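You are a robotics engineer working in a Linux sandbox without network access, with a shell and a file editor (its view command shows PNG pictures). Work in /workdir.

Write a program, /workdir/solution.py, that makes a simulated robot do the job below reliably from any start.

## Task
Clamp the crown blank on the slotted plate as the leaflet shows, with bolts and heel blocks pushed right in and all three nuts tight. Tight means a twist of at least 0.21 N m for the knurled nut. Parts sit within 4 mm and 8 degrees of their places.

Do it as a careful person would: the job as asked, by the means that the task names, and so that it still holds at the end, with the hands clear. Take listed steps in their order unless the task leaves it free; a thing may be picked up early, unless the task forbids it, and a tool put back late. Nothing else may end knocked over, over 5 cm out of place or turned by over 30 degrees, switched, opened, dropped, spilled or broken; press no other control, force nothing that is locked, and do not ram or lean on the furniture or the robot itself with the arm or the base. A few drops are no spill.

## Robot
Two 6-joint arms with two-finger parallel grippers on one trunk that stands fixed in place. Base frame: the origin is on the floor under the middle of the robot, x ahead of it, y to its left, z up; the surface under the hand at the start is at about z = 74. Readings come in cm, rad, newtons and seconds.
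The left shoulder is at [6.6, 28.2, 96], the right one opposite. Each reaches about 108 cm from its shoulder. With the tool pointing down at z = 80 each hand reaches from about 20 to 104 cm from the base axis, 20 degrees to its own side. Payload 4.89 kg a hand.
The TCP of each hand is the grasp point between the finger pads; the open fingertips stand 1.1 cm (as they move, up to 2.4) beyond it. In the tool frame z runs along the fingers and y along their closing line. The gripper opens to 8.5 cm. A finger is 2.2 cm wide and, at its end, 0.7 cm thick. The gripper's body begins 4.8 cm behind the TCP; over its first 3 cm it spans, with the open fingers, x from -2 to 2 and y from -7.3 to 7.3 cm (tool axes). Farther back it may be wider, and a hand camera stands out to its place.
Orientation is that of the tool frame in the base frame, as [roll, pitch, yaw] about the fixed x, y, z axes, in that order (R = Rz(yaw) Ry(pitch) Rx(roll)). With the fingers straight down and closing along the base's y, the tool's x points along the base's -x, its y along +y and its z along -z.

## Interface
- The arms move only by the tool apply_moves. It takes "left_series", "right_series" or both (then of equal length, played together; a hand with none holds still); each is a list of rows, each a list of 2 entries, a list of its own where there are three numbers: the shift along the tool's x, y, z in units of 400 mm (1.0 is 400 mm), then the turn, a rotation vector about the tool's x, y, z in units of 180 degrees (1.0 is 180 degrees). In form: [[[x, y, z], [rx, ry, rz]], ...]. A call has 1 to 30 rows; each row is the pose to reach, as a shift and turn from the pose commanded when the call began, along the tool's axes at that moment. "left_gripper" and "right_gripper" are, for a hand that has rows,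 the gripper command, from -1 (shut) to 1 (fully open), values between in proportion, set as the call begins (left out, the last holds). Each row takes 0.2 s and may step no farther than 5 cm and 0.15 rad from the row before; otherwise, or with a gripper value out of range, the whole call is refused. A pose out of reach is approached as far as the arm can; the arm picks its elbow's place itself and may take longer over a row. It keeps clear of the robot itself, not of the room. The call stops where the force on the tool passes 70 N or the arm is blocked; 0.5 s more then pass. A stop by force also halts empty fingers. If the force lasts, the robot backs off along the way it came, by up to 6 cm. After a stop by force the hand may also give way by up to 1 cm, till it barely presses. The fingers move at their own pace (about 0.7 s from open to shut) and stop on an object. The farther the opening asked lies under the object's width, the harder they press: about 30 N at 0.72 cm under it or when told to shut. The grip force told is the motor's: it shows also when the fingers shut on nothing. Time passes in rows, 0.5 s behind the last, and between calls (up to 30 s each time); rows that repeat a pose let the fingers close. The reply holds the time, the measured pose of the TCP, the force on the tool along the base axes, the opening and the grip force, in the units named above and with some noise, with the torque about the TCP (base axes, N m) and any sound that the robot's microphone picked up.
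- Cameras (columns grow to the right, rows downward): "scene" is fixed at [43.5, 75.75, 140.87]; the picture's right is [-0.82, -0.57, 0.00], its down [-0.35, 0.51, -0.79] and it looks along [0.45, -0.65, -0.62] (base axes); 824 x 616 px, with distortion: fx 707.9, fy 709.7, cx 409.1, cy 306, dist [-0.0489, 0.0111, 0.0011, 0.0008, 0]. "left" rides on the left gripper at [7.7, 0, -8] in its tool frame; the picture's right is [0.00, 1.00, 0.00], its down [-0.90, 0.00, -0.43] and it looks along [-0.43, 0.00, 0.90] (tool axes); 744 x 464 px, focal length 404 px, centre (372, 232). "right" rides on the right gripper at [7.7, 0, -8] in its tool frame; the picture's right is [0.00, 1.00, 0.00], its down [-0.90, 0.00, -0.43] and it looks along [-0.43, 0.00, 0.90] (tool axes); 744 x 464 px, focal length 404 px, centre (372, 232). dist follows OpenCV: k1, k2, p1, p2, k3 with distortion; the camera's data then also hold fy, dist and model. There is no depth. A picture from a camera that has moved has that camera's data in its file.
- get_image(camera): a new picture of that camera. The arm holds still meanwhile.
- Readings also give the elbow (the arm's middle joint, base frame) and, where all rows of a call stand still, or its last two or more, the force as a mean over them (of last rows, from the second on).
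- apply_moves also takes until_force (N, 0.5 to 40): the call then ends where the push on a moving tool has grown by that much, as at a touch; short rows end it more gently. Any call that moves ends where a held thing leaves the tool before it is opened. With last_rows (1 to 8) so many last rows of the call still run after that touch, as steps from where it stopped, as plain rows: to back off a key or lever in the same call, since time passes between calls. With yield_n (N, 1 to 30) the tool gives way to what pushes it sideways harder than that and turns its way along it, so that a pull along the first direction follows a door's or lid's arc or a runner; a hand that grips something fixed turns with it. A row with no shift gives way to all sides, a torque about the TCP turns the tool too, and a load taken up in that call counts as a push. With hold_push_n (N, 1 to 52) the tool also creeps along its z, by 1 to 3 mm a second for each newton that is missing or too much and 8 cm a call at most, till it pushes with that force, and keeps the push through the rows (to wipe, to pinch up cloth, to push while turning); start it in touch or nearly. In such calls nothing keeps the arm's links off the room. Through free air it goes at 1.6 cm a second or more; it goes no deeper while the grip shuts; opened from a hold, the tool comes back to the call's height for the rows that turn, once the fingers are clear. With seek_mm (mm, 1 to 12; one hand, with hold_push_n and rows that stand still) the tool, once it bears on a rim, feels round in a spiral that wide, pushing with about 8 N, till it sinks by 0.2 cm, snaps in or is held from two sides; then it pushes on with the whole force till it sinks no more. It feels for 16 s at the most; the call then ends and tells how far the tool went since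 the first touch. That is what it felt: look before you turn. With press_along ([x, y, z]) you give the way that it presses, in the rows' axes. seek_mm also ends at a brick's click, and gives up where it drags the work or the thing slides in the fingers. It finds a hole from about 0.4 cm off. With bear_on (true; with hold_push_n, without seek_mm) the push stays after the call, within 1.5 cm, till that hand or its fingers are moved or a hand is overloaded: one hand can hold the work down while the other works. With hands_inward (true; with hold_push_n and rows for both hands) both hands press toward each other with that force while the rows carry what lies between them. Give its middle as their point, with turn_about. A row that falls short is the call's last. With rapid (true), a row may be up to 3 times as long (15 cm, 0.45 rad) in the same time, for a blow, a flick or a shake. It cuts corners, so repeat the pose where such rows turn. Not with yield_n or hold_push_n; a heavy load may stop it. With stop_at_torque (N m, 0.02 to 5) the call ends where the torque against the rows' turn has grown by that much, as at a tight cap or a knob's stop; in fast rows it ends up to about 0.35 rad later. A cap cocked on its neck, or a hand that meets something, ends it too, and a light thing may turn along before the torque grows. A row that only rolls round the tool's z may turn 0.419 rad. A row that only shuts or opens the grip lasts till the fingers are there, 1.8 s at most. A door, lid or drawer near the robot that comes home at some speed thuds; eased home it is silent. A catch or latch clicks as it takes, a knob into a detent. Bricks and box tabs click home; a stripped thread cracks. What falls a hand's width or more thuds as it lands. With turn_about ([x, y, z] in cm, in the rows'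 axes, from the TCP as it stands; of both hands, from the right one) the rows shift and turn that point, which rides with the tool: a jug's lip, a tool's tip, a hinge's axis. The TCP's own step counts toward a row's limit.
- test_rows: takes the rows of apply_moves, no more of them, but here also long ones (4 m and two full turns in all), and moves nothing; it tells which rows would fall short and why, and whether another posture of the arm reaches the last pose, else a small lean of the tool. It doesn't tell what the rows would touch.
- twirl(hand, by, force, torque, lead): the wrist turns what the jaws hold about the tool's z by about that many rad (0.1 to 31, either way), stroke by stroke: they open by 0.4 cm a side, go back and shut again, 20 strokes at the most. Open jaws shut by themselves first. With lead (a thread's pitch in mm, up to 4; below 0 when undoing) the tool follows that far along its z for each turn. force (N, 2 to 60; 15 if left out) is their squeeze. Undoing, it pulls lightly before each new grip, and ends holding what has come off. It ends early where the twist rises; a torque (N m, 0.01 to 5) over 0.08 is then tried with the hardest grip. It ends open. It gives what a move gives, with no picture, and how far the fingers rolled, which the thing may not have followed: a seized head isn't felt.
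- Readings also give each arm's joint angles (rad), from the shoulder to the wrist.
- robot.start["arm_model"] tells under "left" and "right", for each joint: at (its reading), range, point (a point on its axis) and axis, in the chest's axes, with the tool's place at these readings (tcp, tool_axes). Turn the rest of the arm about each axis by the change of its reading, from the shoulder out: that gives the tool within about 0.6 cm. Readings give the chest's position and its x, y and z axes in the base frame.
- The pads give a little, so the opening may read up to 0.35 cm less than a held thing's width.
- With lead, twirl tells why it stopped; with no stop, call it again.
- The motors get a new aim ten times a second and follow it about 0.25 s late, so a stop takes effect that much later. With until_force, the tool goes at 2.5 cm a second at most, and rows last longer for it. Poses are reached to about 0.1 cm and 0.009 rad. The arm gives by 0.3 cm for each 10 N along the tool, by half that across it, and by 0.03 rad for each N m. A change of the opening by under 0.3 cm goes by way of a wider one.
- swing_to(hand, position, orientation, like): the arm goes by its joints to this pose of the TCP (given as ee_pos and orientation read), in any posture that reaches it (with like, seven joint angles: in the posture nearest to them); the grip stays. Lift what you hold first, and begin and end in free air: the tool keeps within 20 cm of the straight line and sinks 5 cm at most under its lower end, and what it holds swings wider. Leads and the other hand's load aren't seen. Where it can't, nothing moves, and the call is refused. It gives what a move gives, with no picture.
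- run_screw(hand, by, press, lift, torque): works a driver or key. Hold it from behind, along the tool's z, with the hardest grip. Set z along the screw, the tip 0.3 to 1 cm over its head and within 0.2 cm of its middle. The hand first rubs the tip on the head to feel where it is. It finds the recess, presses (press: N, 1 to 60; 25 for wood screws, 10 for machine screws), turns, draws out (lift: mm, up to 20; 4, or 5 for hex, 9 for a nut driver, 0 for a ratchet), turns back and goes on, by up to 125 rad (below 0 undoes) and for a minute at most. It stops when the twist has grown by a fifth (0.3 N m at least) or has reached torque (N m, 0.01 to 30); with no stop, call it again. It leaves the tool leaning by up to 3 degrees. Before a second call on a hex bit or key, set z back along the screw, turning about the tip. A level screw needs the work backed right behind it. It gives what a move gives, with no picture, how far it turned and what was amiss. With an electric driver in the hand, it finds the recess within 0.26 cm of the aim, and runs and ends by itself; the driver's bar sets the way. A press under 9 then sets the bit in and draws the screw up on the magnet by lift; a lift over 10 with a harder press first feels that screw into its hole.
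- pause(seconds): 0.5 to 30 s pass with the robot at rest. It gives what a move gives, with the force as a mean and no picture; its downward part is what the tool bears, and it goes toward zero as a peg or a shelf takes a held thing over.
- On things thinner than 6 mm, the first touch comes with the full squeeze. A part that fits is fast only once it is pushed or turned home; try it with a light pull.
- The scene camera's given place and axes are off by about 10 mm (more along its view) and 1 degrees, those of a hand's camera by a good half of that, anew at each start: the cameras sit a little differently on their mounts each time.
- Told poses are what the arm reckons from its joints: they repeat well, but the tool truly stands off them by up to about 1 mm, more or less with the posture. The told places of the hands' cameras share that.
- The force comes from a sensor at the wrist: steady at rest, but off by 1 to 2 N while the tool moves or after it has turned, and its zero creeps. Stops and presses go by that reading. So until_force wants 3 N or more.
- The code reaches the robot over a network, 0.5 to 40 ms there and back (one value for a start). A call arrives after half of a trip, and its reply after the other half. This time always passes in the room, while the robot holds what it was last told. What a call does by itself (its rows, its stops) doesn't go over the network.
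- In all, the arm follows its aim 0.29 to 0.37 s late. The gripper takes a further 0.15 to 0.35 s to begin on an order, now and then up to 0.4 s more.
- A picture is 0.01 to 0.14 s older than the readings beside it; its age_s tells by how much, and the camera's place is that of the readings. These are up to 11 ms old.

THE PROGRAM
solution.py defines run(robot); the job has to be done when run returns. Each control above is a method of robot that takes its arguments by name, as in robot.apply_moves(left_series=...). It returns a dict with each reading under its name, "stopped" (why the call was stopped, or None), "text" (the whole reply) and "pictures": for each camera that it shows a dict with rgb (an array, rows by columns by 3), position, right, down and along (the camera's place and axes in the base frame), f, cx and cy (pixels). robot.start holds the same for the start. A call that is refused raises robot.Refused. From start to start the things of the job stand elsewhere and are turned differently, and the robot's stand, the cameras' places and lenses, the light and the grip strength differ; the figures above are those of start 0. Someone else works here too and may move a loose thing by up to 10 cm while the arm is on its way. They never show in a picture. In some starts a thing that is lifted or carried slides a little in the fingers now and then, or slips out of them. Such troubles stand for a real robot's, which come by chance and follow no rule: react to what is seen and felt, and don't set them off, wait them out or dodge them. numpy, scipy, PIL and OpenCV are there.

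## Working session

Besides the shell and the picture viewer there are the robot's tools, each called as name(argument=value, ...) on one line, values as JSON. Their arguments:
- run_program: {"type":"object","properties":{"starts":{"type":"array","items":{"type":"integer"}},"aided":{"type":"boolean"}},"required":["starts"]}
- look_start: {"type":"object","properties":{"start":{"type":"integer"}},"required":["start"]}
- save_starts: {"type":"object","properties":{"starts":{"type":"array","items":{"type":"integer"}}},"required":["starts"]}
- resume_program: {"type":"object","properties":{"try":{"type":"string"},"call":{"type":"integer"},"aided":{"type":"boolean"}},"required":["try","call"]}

Start 0 reads:
time_s: 0.0
left_ee_pos: [58.79, 30.87, 107.13]
left_orientation: [3.14, 0.0, -3.14]
left_ft_force: [0.0, 0.0, 0.0]
left_wrist_torque: [0.0, 0.0, 0.0]
left_finger_gap: 8.53
left_finger_force: 0.1
left_joint angles: [-0.042, 0.087, 0.0, 1.663, 1.751, 1.573, -0.042]
left_elbow: [9.69, 41.51, 138.3]
right_ee_pos: [64.83, -21.23, 104.58]
right_orientation: [3.142, 0.002, -3.14]
right_ft_force: [0.0, 0.0, 0.0]
right_wrist_torque: [0.0, 0.0, 0.0]
right_finger_gap: 8.53
right_finger_force: 0.0
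right_joint angles: [0.122, 0.298, 0.0, 1.473, 1.773, 1.571, 0.122]
right_elbow: [18.32, -39.8, 136.59]
chest position: [0.01, 0.01, 96.01]
chest axes: [[1.0, 0.0, 0.0], [0.0, 1.0, 0.0], [0.0, 0.0, 1.0]]
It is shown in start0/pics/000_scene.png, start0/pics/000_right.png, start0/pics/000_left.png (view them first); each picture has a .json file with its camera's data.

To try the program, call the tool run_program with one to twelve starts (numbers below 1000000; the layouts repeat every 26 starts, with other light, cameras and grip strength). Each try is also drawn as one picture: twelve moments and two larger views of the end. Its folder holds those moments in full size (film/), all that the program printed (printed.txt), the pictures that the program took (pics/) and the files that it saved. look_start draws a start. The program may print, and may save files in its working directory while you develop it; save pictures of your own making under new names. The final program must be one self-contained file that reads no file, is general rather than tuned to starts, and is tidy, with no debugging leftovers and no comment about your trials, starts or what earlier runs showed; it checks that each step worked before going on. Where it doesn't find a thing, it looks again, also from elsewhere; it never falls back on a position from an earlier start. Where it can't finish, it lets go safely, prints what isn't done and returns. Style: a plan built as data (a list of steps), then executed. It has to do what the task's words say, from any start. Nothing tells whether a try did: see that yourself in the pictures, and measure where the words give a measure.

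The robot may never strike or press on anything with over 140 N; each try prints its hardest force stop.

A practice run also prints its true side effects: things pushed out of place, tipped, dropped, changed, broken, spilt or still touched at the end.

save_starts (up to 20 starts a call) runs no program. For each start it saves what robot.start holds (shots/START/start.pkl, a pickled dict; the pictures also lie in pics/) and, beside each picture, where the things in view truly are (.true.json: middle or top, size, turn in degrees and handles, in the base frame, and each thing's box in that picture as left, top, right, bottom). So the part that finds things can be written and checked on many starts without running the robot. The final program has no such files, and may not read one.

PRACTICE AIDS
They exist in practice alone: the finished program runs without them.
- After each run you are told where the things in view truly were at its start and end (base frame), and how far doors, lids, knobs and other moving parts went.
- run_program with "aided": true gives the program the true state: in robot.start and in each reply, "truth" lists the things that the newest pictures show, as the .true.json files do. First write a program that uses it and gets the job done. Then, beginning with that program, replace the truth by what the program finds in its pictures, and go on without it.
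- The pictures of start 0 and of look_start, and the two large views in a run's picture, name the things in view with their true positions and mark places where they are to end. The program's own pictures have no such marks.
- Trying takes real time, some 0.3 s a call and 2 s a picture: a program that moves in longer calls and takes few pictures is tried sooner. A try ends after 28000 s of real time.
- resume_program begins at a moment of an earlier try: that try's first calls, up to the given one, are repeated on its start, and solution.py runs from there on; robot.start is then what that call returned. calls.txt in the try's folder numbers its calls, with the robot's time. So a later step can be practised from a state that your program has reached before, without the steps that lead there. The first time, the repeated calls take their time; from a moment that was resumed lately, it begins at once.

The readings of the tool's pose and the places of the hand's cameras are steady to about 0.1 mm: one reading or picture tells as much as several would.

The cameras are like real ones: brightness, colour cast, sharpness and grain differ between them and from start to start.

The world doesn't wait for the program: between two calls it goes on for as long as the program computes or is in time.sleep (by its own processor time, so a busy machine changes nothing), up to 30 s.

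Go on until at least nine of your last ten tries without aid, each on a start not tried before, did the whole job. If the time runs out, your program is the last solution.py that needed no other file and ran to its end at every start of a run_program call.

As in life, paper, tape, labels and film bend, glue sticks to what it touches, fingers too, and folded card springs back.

```bash
cd /workdir; ls -laR . | head -50; for f in start0/pics/*.json; do echo $f; cat $f; echo; done; nproc; free -g; python3 -V
```

```text
.:
total 16
drwxr-xr-x  4 agent agent 4096 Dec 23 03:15 .
drwxr-xr-x 22 root  root  4096 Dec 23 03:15 ..
drwxr-xr-x  2 agent agent 4096 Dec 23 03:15 pics
drwxr-xr-x  3 agent agent 4096 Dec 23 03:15 start0

./pics:
total 8
drwxr-xr-x 2 agent agent 4096 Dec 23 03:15 .
drwxr-xr-x 4 agent agent 4096 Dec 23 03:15 ..

./start0:
total 12
drwxr-xr-x 3 agent agent 4096 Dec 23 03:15 .
drwxr-xr-x 4 agent agent 4096 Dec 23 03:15 ..
drwxr-xr-x 2 agent agent 4096 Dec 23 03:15 pics

./start0/pics:
total 1476
drwxr-xr-x 2 agent agent   4096 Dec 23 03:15 .
drwxr-xr-x 3 agent agent   4096 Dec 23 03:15 ..
-rw-r--r-- 1 agent agent    193 Jan  1  1970 000_left.json
-rw-r--r-- 1 agent agent 456218 Jan  1  1970 000_left.png
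-rw-r--r-- 1 agent agent    195 Jan  1  1970 000_right.json
-rw-r--r-- 1 agent agent 425222 Jan  1  1970 000_right.png
-rw-r--r-- 1 agent agent    273 Jan  1  1970 000_scene.json
-rw-r--r-- 1 agent agent 603457 Jan  1  1970 000_scene.png
start0/pics/000_left.json
{"position": [51.0, 30.81, 115.25], "right": [-0.0006, 1.0, 0.0013], "down": [0.9027, -0.0001, 0.4304], "along": [0.4304, 0.0015, -0.9027], "f": 404.5, "cx": 372.0, "cy": 232.0, "age_s": 0.116}
start0/pics/000_right.json
{"position": [57.25, -21.35, 112.69], "right": [-0.0001, 1.0, 0.0003], "down": [0.9024, -0.0001, 0.4307], "along": [0.4307, 0.0003, -0.9024], "f": 404.5, "cx": 372.0, "cy": 232.0, "age_s": 0.108}
start0/pics/000_scene.json
{"position": [43.5, 75.75, 140.87], "right": [-0.8231, -0.5678, 0.0], "down": [-0.3511, 0.509, -0.7859], "along": [0.4463, -0.6469, -0.6183], "f": 707.9, "cx": 409.1, "cy": 306.0, "fy": 709.7, "dist": [-0.0489, 0.0111, 0.0011, 0.0008, 0], "model": "radial", "age_s": 0.111}
2
               total        used        free      shared  buff/cache   available
Mem:               3           0           3           0           0           3
Swap:              0           0           0
Python 3.13.15
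```

View /workdir/start0/pics/000_scene.png

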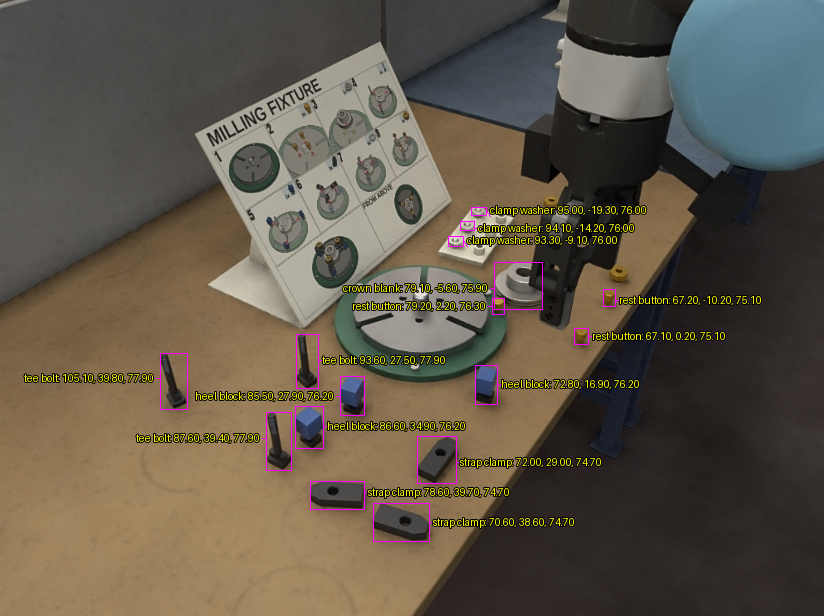

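View /workdir/start0/pics/000_right.png

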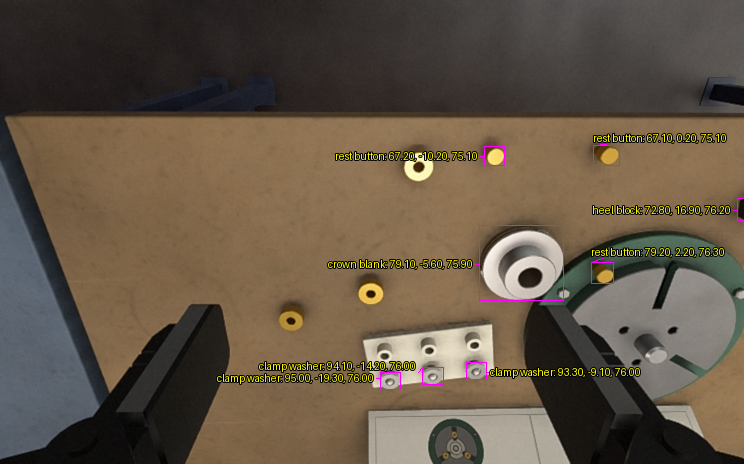

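View /workdir/start0/pics/000_left.png

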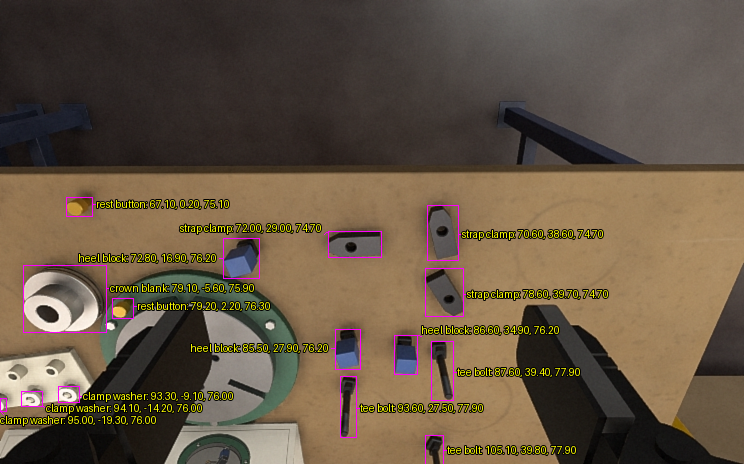

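save_starts(starts=[0,1,2,3,4,5,6,7,8,9,10,11,12,13,14,15,16,17,18,19])

```text
shots/0: start.pkl, pics/000_scene.true.json, pics/000_right.true.json, pics/000_left.true.json
shots/1: start.pkl, pics/000_scene.true.json, pics/000_right.true.json, pics/000_left.true.json
shots/2: start.pkl, pics/000_scene.true.json, pics/000_right.true.json, pics/000_left.true.json
shots/3: start.pkl, pics/000_scene.true.json, pics/000_right.true.json, pics/000_left.true.json
shots/4: start.pkl, pics/000_scene.true.json, pics/000_right.true.json, pics/000_left.true.json
shots/5: start.pkl, pics/000_scene.true.json, pics/000_right.true.json, pics/000_left.true.json
shots/6: start.pkl, pics/000_scene.true.json, pics/000_right.true.json, pics/000_left.true.json
shots/7: start.pkl, pics/000_scene.true.json, pics/000_right.true.json, pics/000_left.true.json
shots/8: start.pkl, pics/000_scene.true.json, pics/000_right.true.json, pics/000_left.true.json
shots/9: start.pkl, pics/000_scene.true.json, pics/000_right.true.json, pics/000_left.true.json
shots/10: start.pkl, pics/000_scene.true.json, pics/000_right.true.json, pics/000_left.true.json
shots/11: start.pkl, pics/000_scene.true.json, pics/000_right.true.json, pics/000_left.true.json
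shots/12: start.pkl, pics/000_scene.true.json, pics/000_right.true.json, pics/000_left.true.json
shots/13: start.pkl, pics/000_scene.true.json, pics/000_right.true.json, pics/000_left.true.json
shots/14: start.pkl, pics/000_scene.true.json, pics/000_right.true.json, pics/000_left.true.json
shots/15: start.pkl, pics/000_scene.true.json, pics/000_right.true.json, pics/000_left.true.json
shots/16: start.pkl, pics/000_scene.true.json, pics/000_right.true.json, pics/000_left.true.json
shots/17: start.pkl, pics/000_scene.true.json, pics/000_right.true.json, pics/000_left.true.json
shots/18: start.pkl, pics/000_scene.true.json, pics/000_right.true.json, pics/000_left.true.json
shots/19: start.pkl, pics/000_scene.true.json, pics/000_right.true.json, pics/000_left.true.json
```

save_starts(starts=[20,21,22,23,24,25])

```text
shots/20: start.pkl, pics/000_scene.true.json, pics/000_right.true.json, pics/000_left.true.json
shots/21: start.pkl, pics/000_scene.true.json, pics/000_right.true.json, pics/000_left.true.json
shots/22: start.pkl, pics/000_scene.true.json, pics/000_right.true.json, pics/000_left.true.json
shots/23: start.pkl, pics/000_scene.true.json, pics/000_right.true.json, pics/000_left.true.json
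shots/24: start.pkl, pics/000_scene.true.json, pics/000_right.true.json, pics/000_left.true.json
shots/25: start.pkl, pics/000_scene.true.json, pics/000_right.true.json, pics/000_left.true.json
```

```bash
cd /workdir; ls shots/0 shots/0/pics; cat shots/0/pics/000_scene.true.json; echo; cat shots/0/pics/000_right.true.json; python3 -c "
import pickle
s=pickle.load(open('shots/0/start.pkl','rb'))
for k,v in s.items():
    if k=='pictures':
        for c,p in v.items(): print(c,{a:(b if a!='rgb' else b.shape) for a,b in p.items()})
    else: print(k,repr(v))
"; pip list 2>/dev/null; which gcc g++ cc
```

```text
shots/0:
pics
start.pkl

shots/0/pics:
000_left.json
000_left.png
000_left.true.json
000_right.json
000_right.png
000_right.true.json
000_scene.json
000_scene.png
000_scene.true.json
{"time_s": 0.0, "things": [{"name": "crown blank", "centre": [79.1, -5.6, 75.9], "size": [8.4, 8.4, 3.8], "yaw": 169.0, "tilt": 0, "foot_top_z": [74.0, 77.8], "box": [494, 262, 542, 309]}, {"name": "rest button", "centre": [67.2, -10.2, 75.1], "size": [1.6, 1.6, 2.2], "yaw": 113.0, "tilt": 0, "foot_top_z": [74.0, 76.2], "box": [603, 289, 615, 306]}, {"name": "tee bolt", "centre": [93.6, 27.5, 77.9], "size": [2.4, 1.8, 7.9], "yaw": -13.0, "tilt": 0, "foot_top_z": [74.0, 81.9], "box": [296, 334, 318, 388]}, {"name": "heel block", "centre": [72.8, 16.9, 76.2], "size": [2.2, 2.4, 4.3], "yaw": 15.0, "tilt": 0, "foot_top_z": [74.0, 78.3], "box": [475, 365, 497, 404]}, {"name": "strap clamp", "centre": [72.0, 29.0, 74.7], "size": [5.8, 2.4, 1.4], "yaw": 92.0, "tilt": 0, "foot_top_z": [74.0, 75.4], "box": [417, 436, 456, 483]}, {"name": "clamp washer", "centre": [93.3, -9.1, 76.0], "size": [2.4, 2.4, 0.4], "yaw": -81.0, "tilt": 0, "foot_top_z": [75.8, 76.2], "box": [448, 236, 463, 246]}, {"name":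 "rest button", "centre": [67.1, 0.2, 75.1], "size": [1.6, 1.6, 2.2], "yaw": -38.0, "tilt": 0, "foot_top_z": [74.0, 76.2], "box": [574, 328, 588, 344]}, {"name": "tee bolt", "centre": [87.6, 39.4, 77.9], "size": [2.4, 1.8, 7.9], "yaw": 4.0, "tilt": 0, "foot_top_z": [74.0, 81.9], "box": [266, 412, 291, 470]}, {"name": "heel block", "centre": [85.5, 27.9, 76.2], "size": [2.2, 2.4, 4.3], "yaw": 13.0, "tilt": 0, "foot_top_z": [74.0, 78.3], "box": [340, 376, 364, 415]}, {"name": "strap clamp", "centre": [78.6, 39.7, 74.7], "size": [5.8, 2.4, 1.4], "yaw": -149.0, "tilt": 0, "foot_top_z": [74.0, 75.4], "box": [310, 481, 364, 509]}, {"name": "clamp washer", "centre": [94.1, -14.2, 76.0], "size": [2.4, 2.4, 0.4], "yaw": -81.0, "tilt": 0, "foot_top_z": [75.8, 76.2], "box": [460, 221, 474, 230]}, {"name": "rest button", "centre": [79.2, 2.2, 76.3], "size": [1.6, 1.6, 2.2], "yaw": -18.0, "tilt": 0, "foot_top_z": [75.2, 77.4], "box": [492, 298, 504, 314]}, {"name": "tee bolt", "centre": [105.1, 39.8, 77.9], "size": [2.4, 1.8, 7.9], "yaw": -19.0, "tilt": 0, "foot_top_z": [74.0, 81.9], "box": [160, 353, 187, 409]}, {"name": "heel block", "centre": [86.6, 34.9, 76.2], "size": [2.2, 2.4, 4.3], "yaw": -5.0, "tilt": 0, "foot_top_z": [74.0, 78.3], "box": [295, 406, 323, 448]}, {"name": "strap clamp", "centre": [70.6, 38.6, 74.7], "size": [5.8, 2.4, 1.4], "yaw": 15.0, "tilt": 0, "foot_top_z": [74.0, 75.4], "box": [373, 503, 429, 541]}, {"name": "clamp washer", "centre": [95.0, -19.3, 76.0], "size": [2.4, 2.4, 0.4], "yaw": -81.0, "tilt": 0, "foot_top_z": [75.8, 76.2], "box": [471, 207, 486, 215]}]}
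{"time_s": 0.0, "things": [{"name": "crown blank", "centre": [79.1, -5.6, 75.9], "size": [8.4, 8.4, 3.8], "yaw": 169.0, "tilt": 0, "foot_top_z": [74.0, 77.8], "box": [479, 225, 563, 300]}, {"name": "rest button", "centre": [67.2, -10.2, 75.1], "size": [1.6, 1.6, 2.2], "yaw": 113.0, "tilt": 0, "foot_top_z": [74.0, 76.2], "box": [484, 146, 504, 165]}, {"name": "tee bolt", "centre": [93.6, 27.5, 77.9], "size": [2.4, 1.8, 7.9], "yaw": -13.0, "tilt": 0, "foot_top_z": [74.0, 81.9]}, {"name": "heel block", "centre": [72.8, 16.9, 76.2], "size": [2.2, 2.4, 4.3], "yaw": 15.0, "tilt": 0, "foot_top_z": [74.0, 78.3], "box": [737, 198, 744, 220]}, {"name": "strap clamp", "centre": [72.0, 29.0, 74.7], "size": [5.8, 2.4, 1.4], "yaw": 92.0, "tilt": 0, "foot_top_z": [74.0, 75.4]}, {"name": "clamp washer", "centre": [93.3, -9.1, 76.0], "size": [2.4, 2.4, 0.4], "yaw": -81.0, "tilt": 0, "foot_top_z": [75.8, 76.2], "box": [466, 362, 486, 379]}, {"name": "rest button", "centre": [67.1, 0.2, 75.1], "size": [1.6, 1.6, 2.2], "yaw": -38.0, "tilt": 0, "foot_top_z": [74.0, 76.2], "box": [593, 145, 619, 165]}, {"name": "tee bolt", "centre": [87.6, 39.4, 77.9], "size": [2.4, 1.8, 7.9], "yaw": 4.0, "tilt": 0, "foot_top_z": [74.0, 81.9]}, {"name": "heel block", "centre": [85.5, 27.9, 76.2], "size": [2.2, 2.4, 4.3], "yaw": 13.0, "tilt": 0, "foot_top_z": [74.0, 78.3]}, {"name": "strap clamp", "centre": [78.6, 39.7, 74.7], "size": [5.8, 2.4, 1.4], "yaw": -149.0, "tilt": 0, "foot_top_z": [74.0, 75.4]}, {"name": "clamp washer", "centre": [94.1, -14.2, 76.0], "size": [2.4, 2.4, 0.4], "yaw": -81.0, "tilt": 0, "foot_top_z": [75.8, 76.2], "box": [422, 367, 443, 384]}, {"name": "rest button", "centre": [79.2, 2.2, 76.3], "size": [1.6, 1.6, 2.2], "yaw": -18.0, "tilt": 0, "foot_top_z": [75.2, 77.4], "box": [591, 262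, 613, 283]}, {"name": "tee bolt", "centre": [105.1, 39.8, 77.9], "size": [2.4, 1.8, 7.9], "yaw": -19.0, "tilt": 0, "foot_top_z": [74.0, 81.9]}, {"name": "heel block", "centre": [86.6, 34.9, 76.2], "size": [2.2, 2.4, 4.3], "yaw": -5.0, "tilt": 0, "foot_top_z": [74.0, 78.3]}, {"name": "strap clamp", "centre": [70.6, 38.6, 74.7], "size": [5.8, 2.4, 1.4], "yaw": 15.0, "tilt": 0, "foot_top_z": [74.0, 75.4]}, {"name": "clamp washer", "centre": [95.0, -19.3, 76.0], "size": [2.4, 2.4, 0.4], "yaw": -81.0, "tilt": 0, "foot_top_z": [75.8, 76.2], "box": [380, 372, 400, 389]}]}stopped None
text 'time_s: 0.0\nleft_ee_pos: [58.79, 30.87, 107.13]\nleft_orientation: [3.14, 0.0, -3.14]\nleft_ft_force: [0.0, 0.0, 0.0]\nleft_wrist_torque: [0.0, 0.0, 0.0]\nleft_finger_gap: 8.53\nleft_finger_force: 0.1\nleft_joint angles: [-0.042, 0.087, 0.0, 1.663, 1.751, 1.573, -0.042]\nleft_elbow: [9.69, 41.51, 138.3]\nright_ee_pos: [64.83, -21.23, 104.58]\nright_orientation: [3.142, 0.002, -3.14]\nright_ft_force: [0.0, 0.0, 0.0]\nright_wrist_torque: [0.0, 0.0, 0.0]\nright_finger_gap: 8.53\nright_finger_force: 0.0\nright_joint angles: [0.122, 0.298, 0.0, 1.473, 1.773, 1.571, 0.122]\nright_elbow: [18.32, -39.8, 136.59]\nchest position: [0.01, 0.01, 96.01]\nchest axes: [[1.0, 0.0, 0.0], [0.0, 1.0, 0.0], [0.0, 0.0, 1.0]]'
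time_s 0.0
left_ee_pos [58.79, 30.87, 107.13]
left_orientation [3.14, 0.0, -3.14]
left_ft_force [0.0, 0.0, 0.0]
left_wrist_torque [0.0, 0.0, 0.0]
left_finger_gap 8.53
left_finger_force 0.1
left_joint angles [-0.042, 0.087, 0.0, 1.663, 1.751, 1.573, -0.042]
left_elbow [9.69, 41.51, 138.3]
right_ee_pos [64.83, -21.23, 104.58]
right_orientation [3.142, 0.002, -3.14]
right_ft_force [0.0, 0.0, 0.0]
right_wrist_torque [0.0, 0.0, 0.0]
right_finger_gap 8.53
right_finger_force 0.0
right_joint angles [0.122, 0.298, 0.0, 1.473, 1.773, 1.571, 0.122]
right_elbow [18.32, -39.8, 136.59]
chest position [0.01, 0.01, 96.01]
chest axes [[1.0, 0.0, 0.0], [0.0, 1.0, 0.0], [0.0, 0.0, 1.0]]
scene {'position': array([ 43.5 ,  75.75, 140.87]), 'right': array([-0.8231, -0.5678,  0.    ]), 'down': array([-0.3511,  0.509 , -0.7859]), 'along': array([ 0.4463, -0.6469, -0.6183]), 'f': 707.9, 'cx': 409.1, 'cy': 306.0, 'fy': 709.7, 'dist': array([-0.0489,  0.0111,  0.0011,  0.0008,  0.    ]), 'model': 'radial', 'age_s': 0.111, 'rgb': (616, 824, 3)}
right {'position': array([ 57.25, -21.35, 112.69]), 'right': array([-1.e-04,  1.e+00,  3.e-04]), 'down': array([ 9.024e-01, -1.000e-04,  4.307e-01]), 'along': array([ 4.307e-01,  3.000e-04, -9.024e-01]), 'f': 404.5, 'cx': 372.0, 'cy': 232.0, 'age_s': 0.108, 'rgb': (464, 744, 3)}
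left {'position': array([ 51.  ,  30.81, 115.25]), 'right': array([-6.0e-04,  1.0e+00,  1.3e-03]), 'down': array([ 9.027e-01, -1.000e-04,  4.304e-01]), 'along': array([ 0.4304,  0.0015, -0.9027]), 'f': 404.5, 'cx': 372.0, 'cy': 232.0, 'age_s': 0.116, 'rgb': (464, 744, 3)}
arm_model {'left': {'at': [-0.04259, 0.08692, 0.0, 1.66312, 1.75057, 1.57219, -0.04119], 'range': [[-2.96706, 2.96706], [-1.65806, 1.95477], [0.0, 0.0], [0.03491, 2.86234], [-1.15192, 4.76475], [-2.96706, 2.96706], [-3.05433, 3.05433]], 'point': [[6.0, 42.0, 0.0], [6.59, 28.21, 0.0], [6.59, 28.21, 0.0], [9.72, 41.46, 42.34], [48.25, 43.1, 35.35], [48.79, 30.41, 35.35], [58.79, 30.85, 25.35]], 'axis': [[0.0, 0.0, -1.0], [-0.0425, 0.9991, 0.0], [0.0, 0.0, 0.0], [-0.0425, 0.9991, 0.0], [0.0425, -0.9991, 0.0], [0.9991, 0.0425, 0.0004], [-0.0003, -0.0014, 1.0]], 'slides': [False, False, False, False, False, False, False], 'tcp': [58.79, 30.87, 11.14], 'tool_axes': [[-1.0, -0.0014, -0.0003], [-0.0014, 1.0, 0.0014], [0.0003, 0.0014, -1.0]]}, 'right': {'at': [0.12287, 0.2988, 0.0, 1.47306, 1.77325, 1.5708, 0.122], 'range': [[-2.96706, 2.96706], [-1.65806, 1.95477], [0.0, 0.0], [0.03491, 2.86234], [-1.15192, 4.76475], [-2.96706, 2.96706], [-3.05433, 3.05433]], 'point': [[6.0, -42.0, 0.0], [4.31, -28.3, 0.0], [4.31, -28.3, 0.0], [18.33, -39.77, 40.62], [56.45, -35.06, 32.78], [54.9, -22.46, 32.78], [64.83, -21.23, 22.79]], 'axis': [[0.0, 0.0, 1.0], [-0.1226, 0.9925, 0.0], [0.0, 0.0, 0.0], [-0.1226, 0.9925, 0.0], [0.1226, -0.9925, 0.0], [-0.9925, -0.1226, -0.0013], [0.0013, 0.0001, -1.0]], 'slides': [False, False, False, False, False, False, False], 'tcp': [64.85, -21.23, 8.59], 'tool_axes': [[-1.0, -0.001, -0.0013], [-0.001, 1.0, 0.0001], [0.0013, 0.0001, -1.0]]}}which: no gcc in (/usr/local/sbin:/usr/local/bin:/usr/sbin:/usr/bin:/sbin:/bin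)
which: no g++ in (/usr/local/sbin:/usr/local/bin:/usr/sbin:/usr/bin:/sbin:/bin)
which: no cc in (/usr/local/sbin:/usr/local/bin:/usr/sbin:/usr/bin:/sbin:/bin)
```

```bash
cd /workdir; python3 -c "
import cv2, numpy, scipy, PIL; print(cv2.__version__, numpy.__version__, scipy.__version__, PIL.__version__)
import pkgutil; print([m.name for m in pkgutil.iter_modules() if 'site-packages' in str(m.module_finder)])
"
mkdir -p v; python3 -c "
import cv2
im=cv2.imread('shots/0/pics/000_scene.png')
c=im[30:400,180:540]
cv2.imwrite('v/a.png',cv2.resize(c,None,fx=3.5,fy=3.5,interpolation=cv2.INTER_CUBIC))
import numpy as np
for k in range(5):
  ims=[cv2.imread(f'shots/{min(i,25)}/pics/000_scene.png') for i in range(1+k*6,7+k*6)]
  cv2.imwrite(f'v/s{k}.png',np.vstack([np.hstack(ims[:2]),np.hstack(ims[2:4]),np.hstack(ims[4:])]))
"
```

```text
4.12.0 2.3.5 1.16.1 12.3.0
['OpenGL', 'PIL', 'absl', 'etils', 'fsspec', 'glfw', 'importlib_resources', 'mujoco', 'numpy', 'scipy', 'typing_extensions', 'zipp']
```

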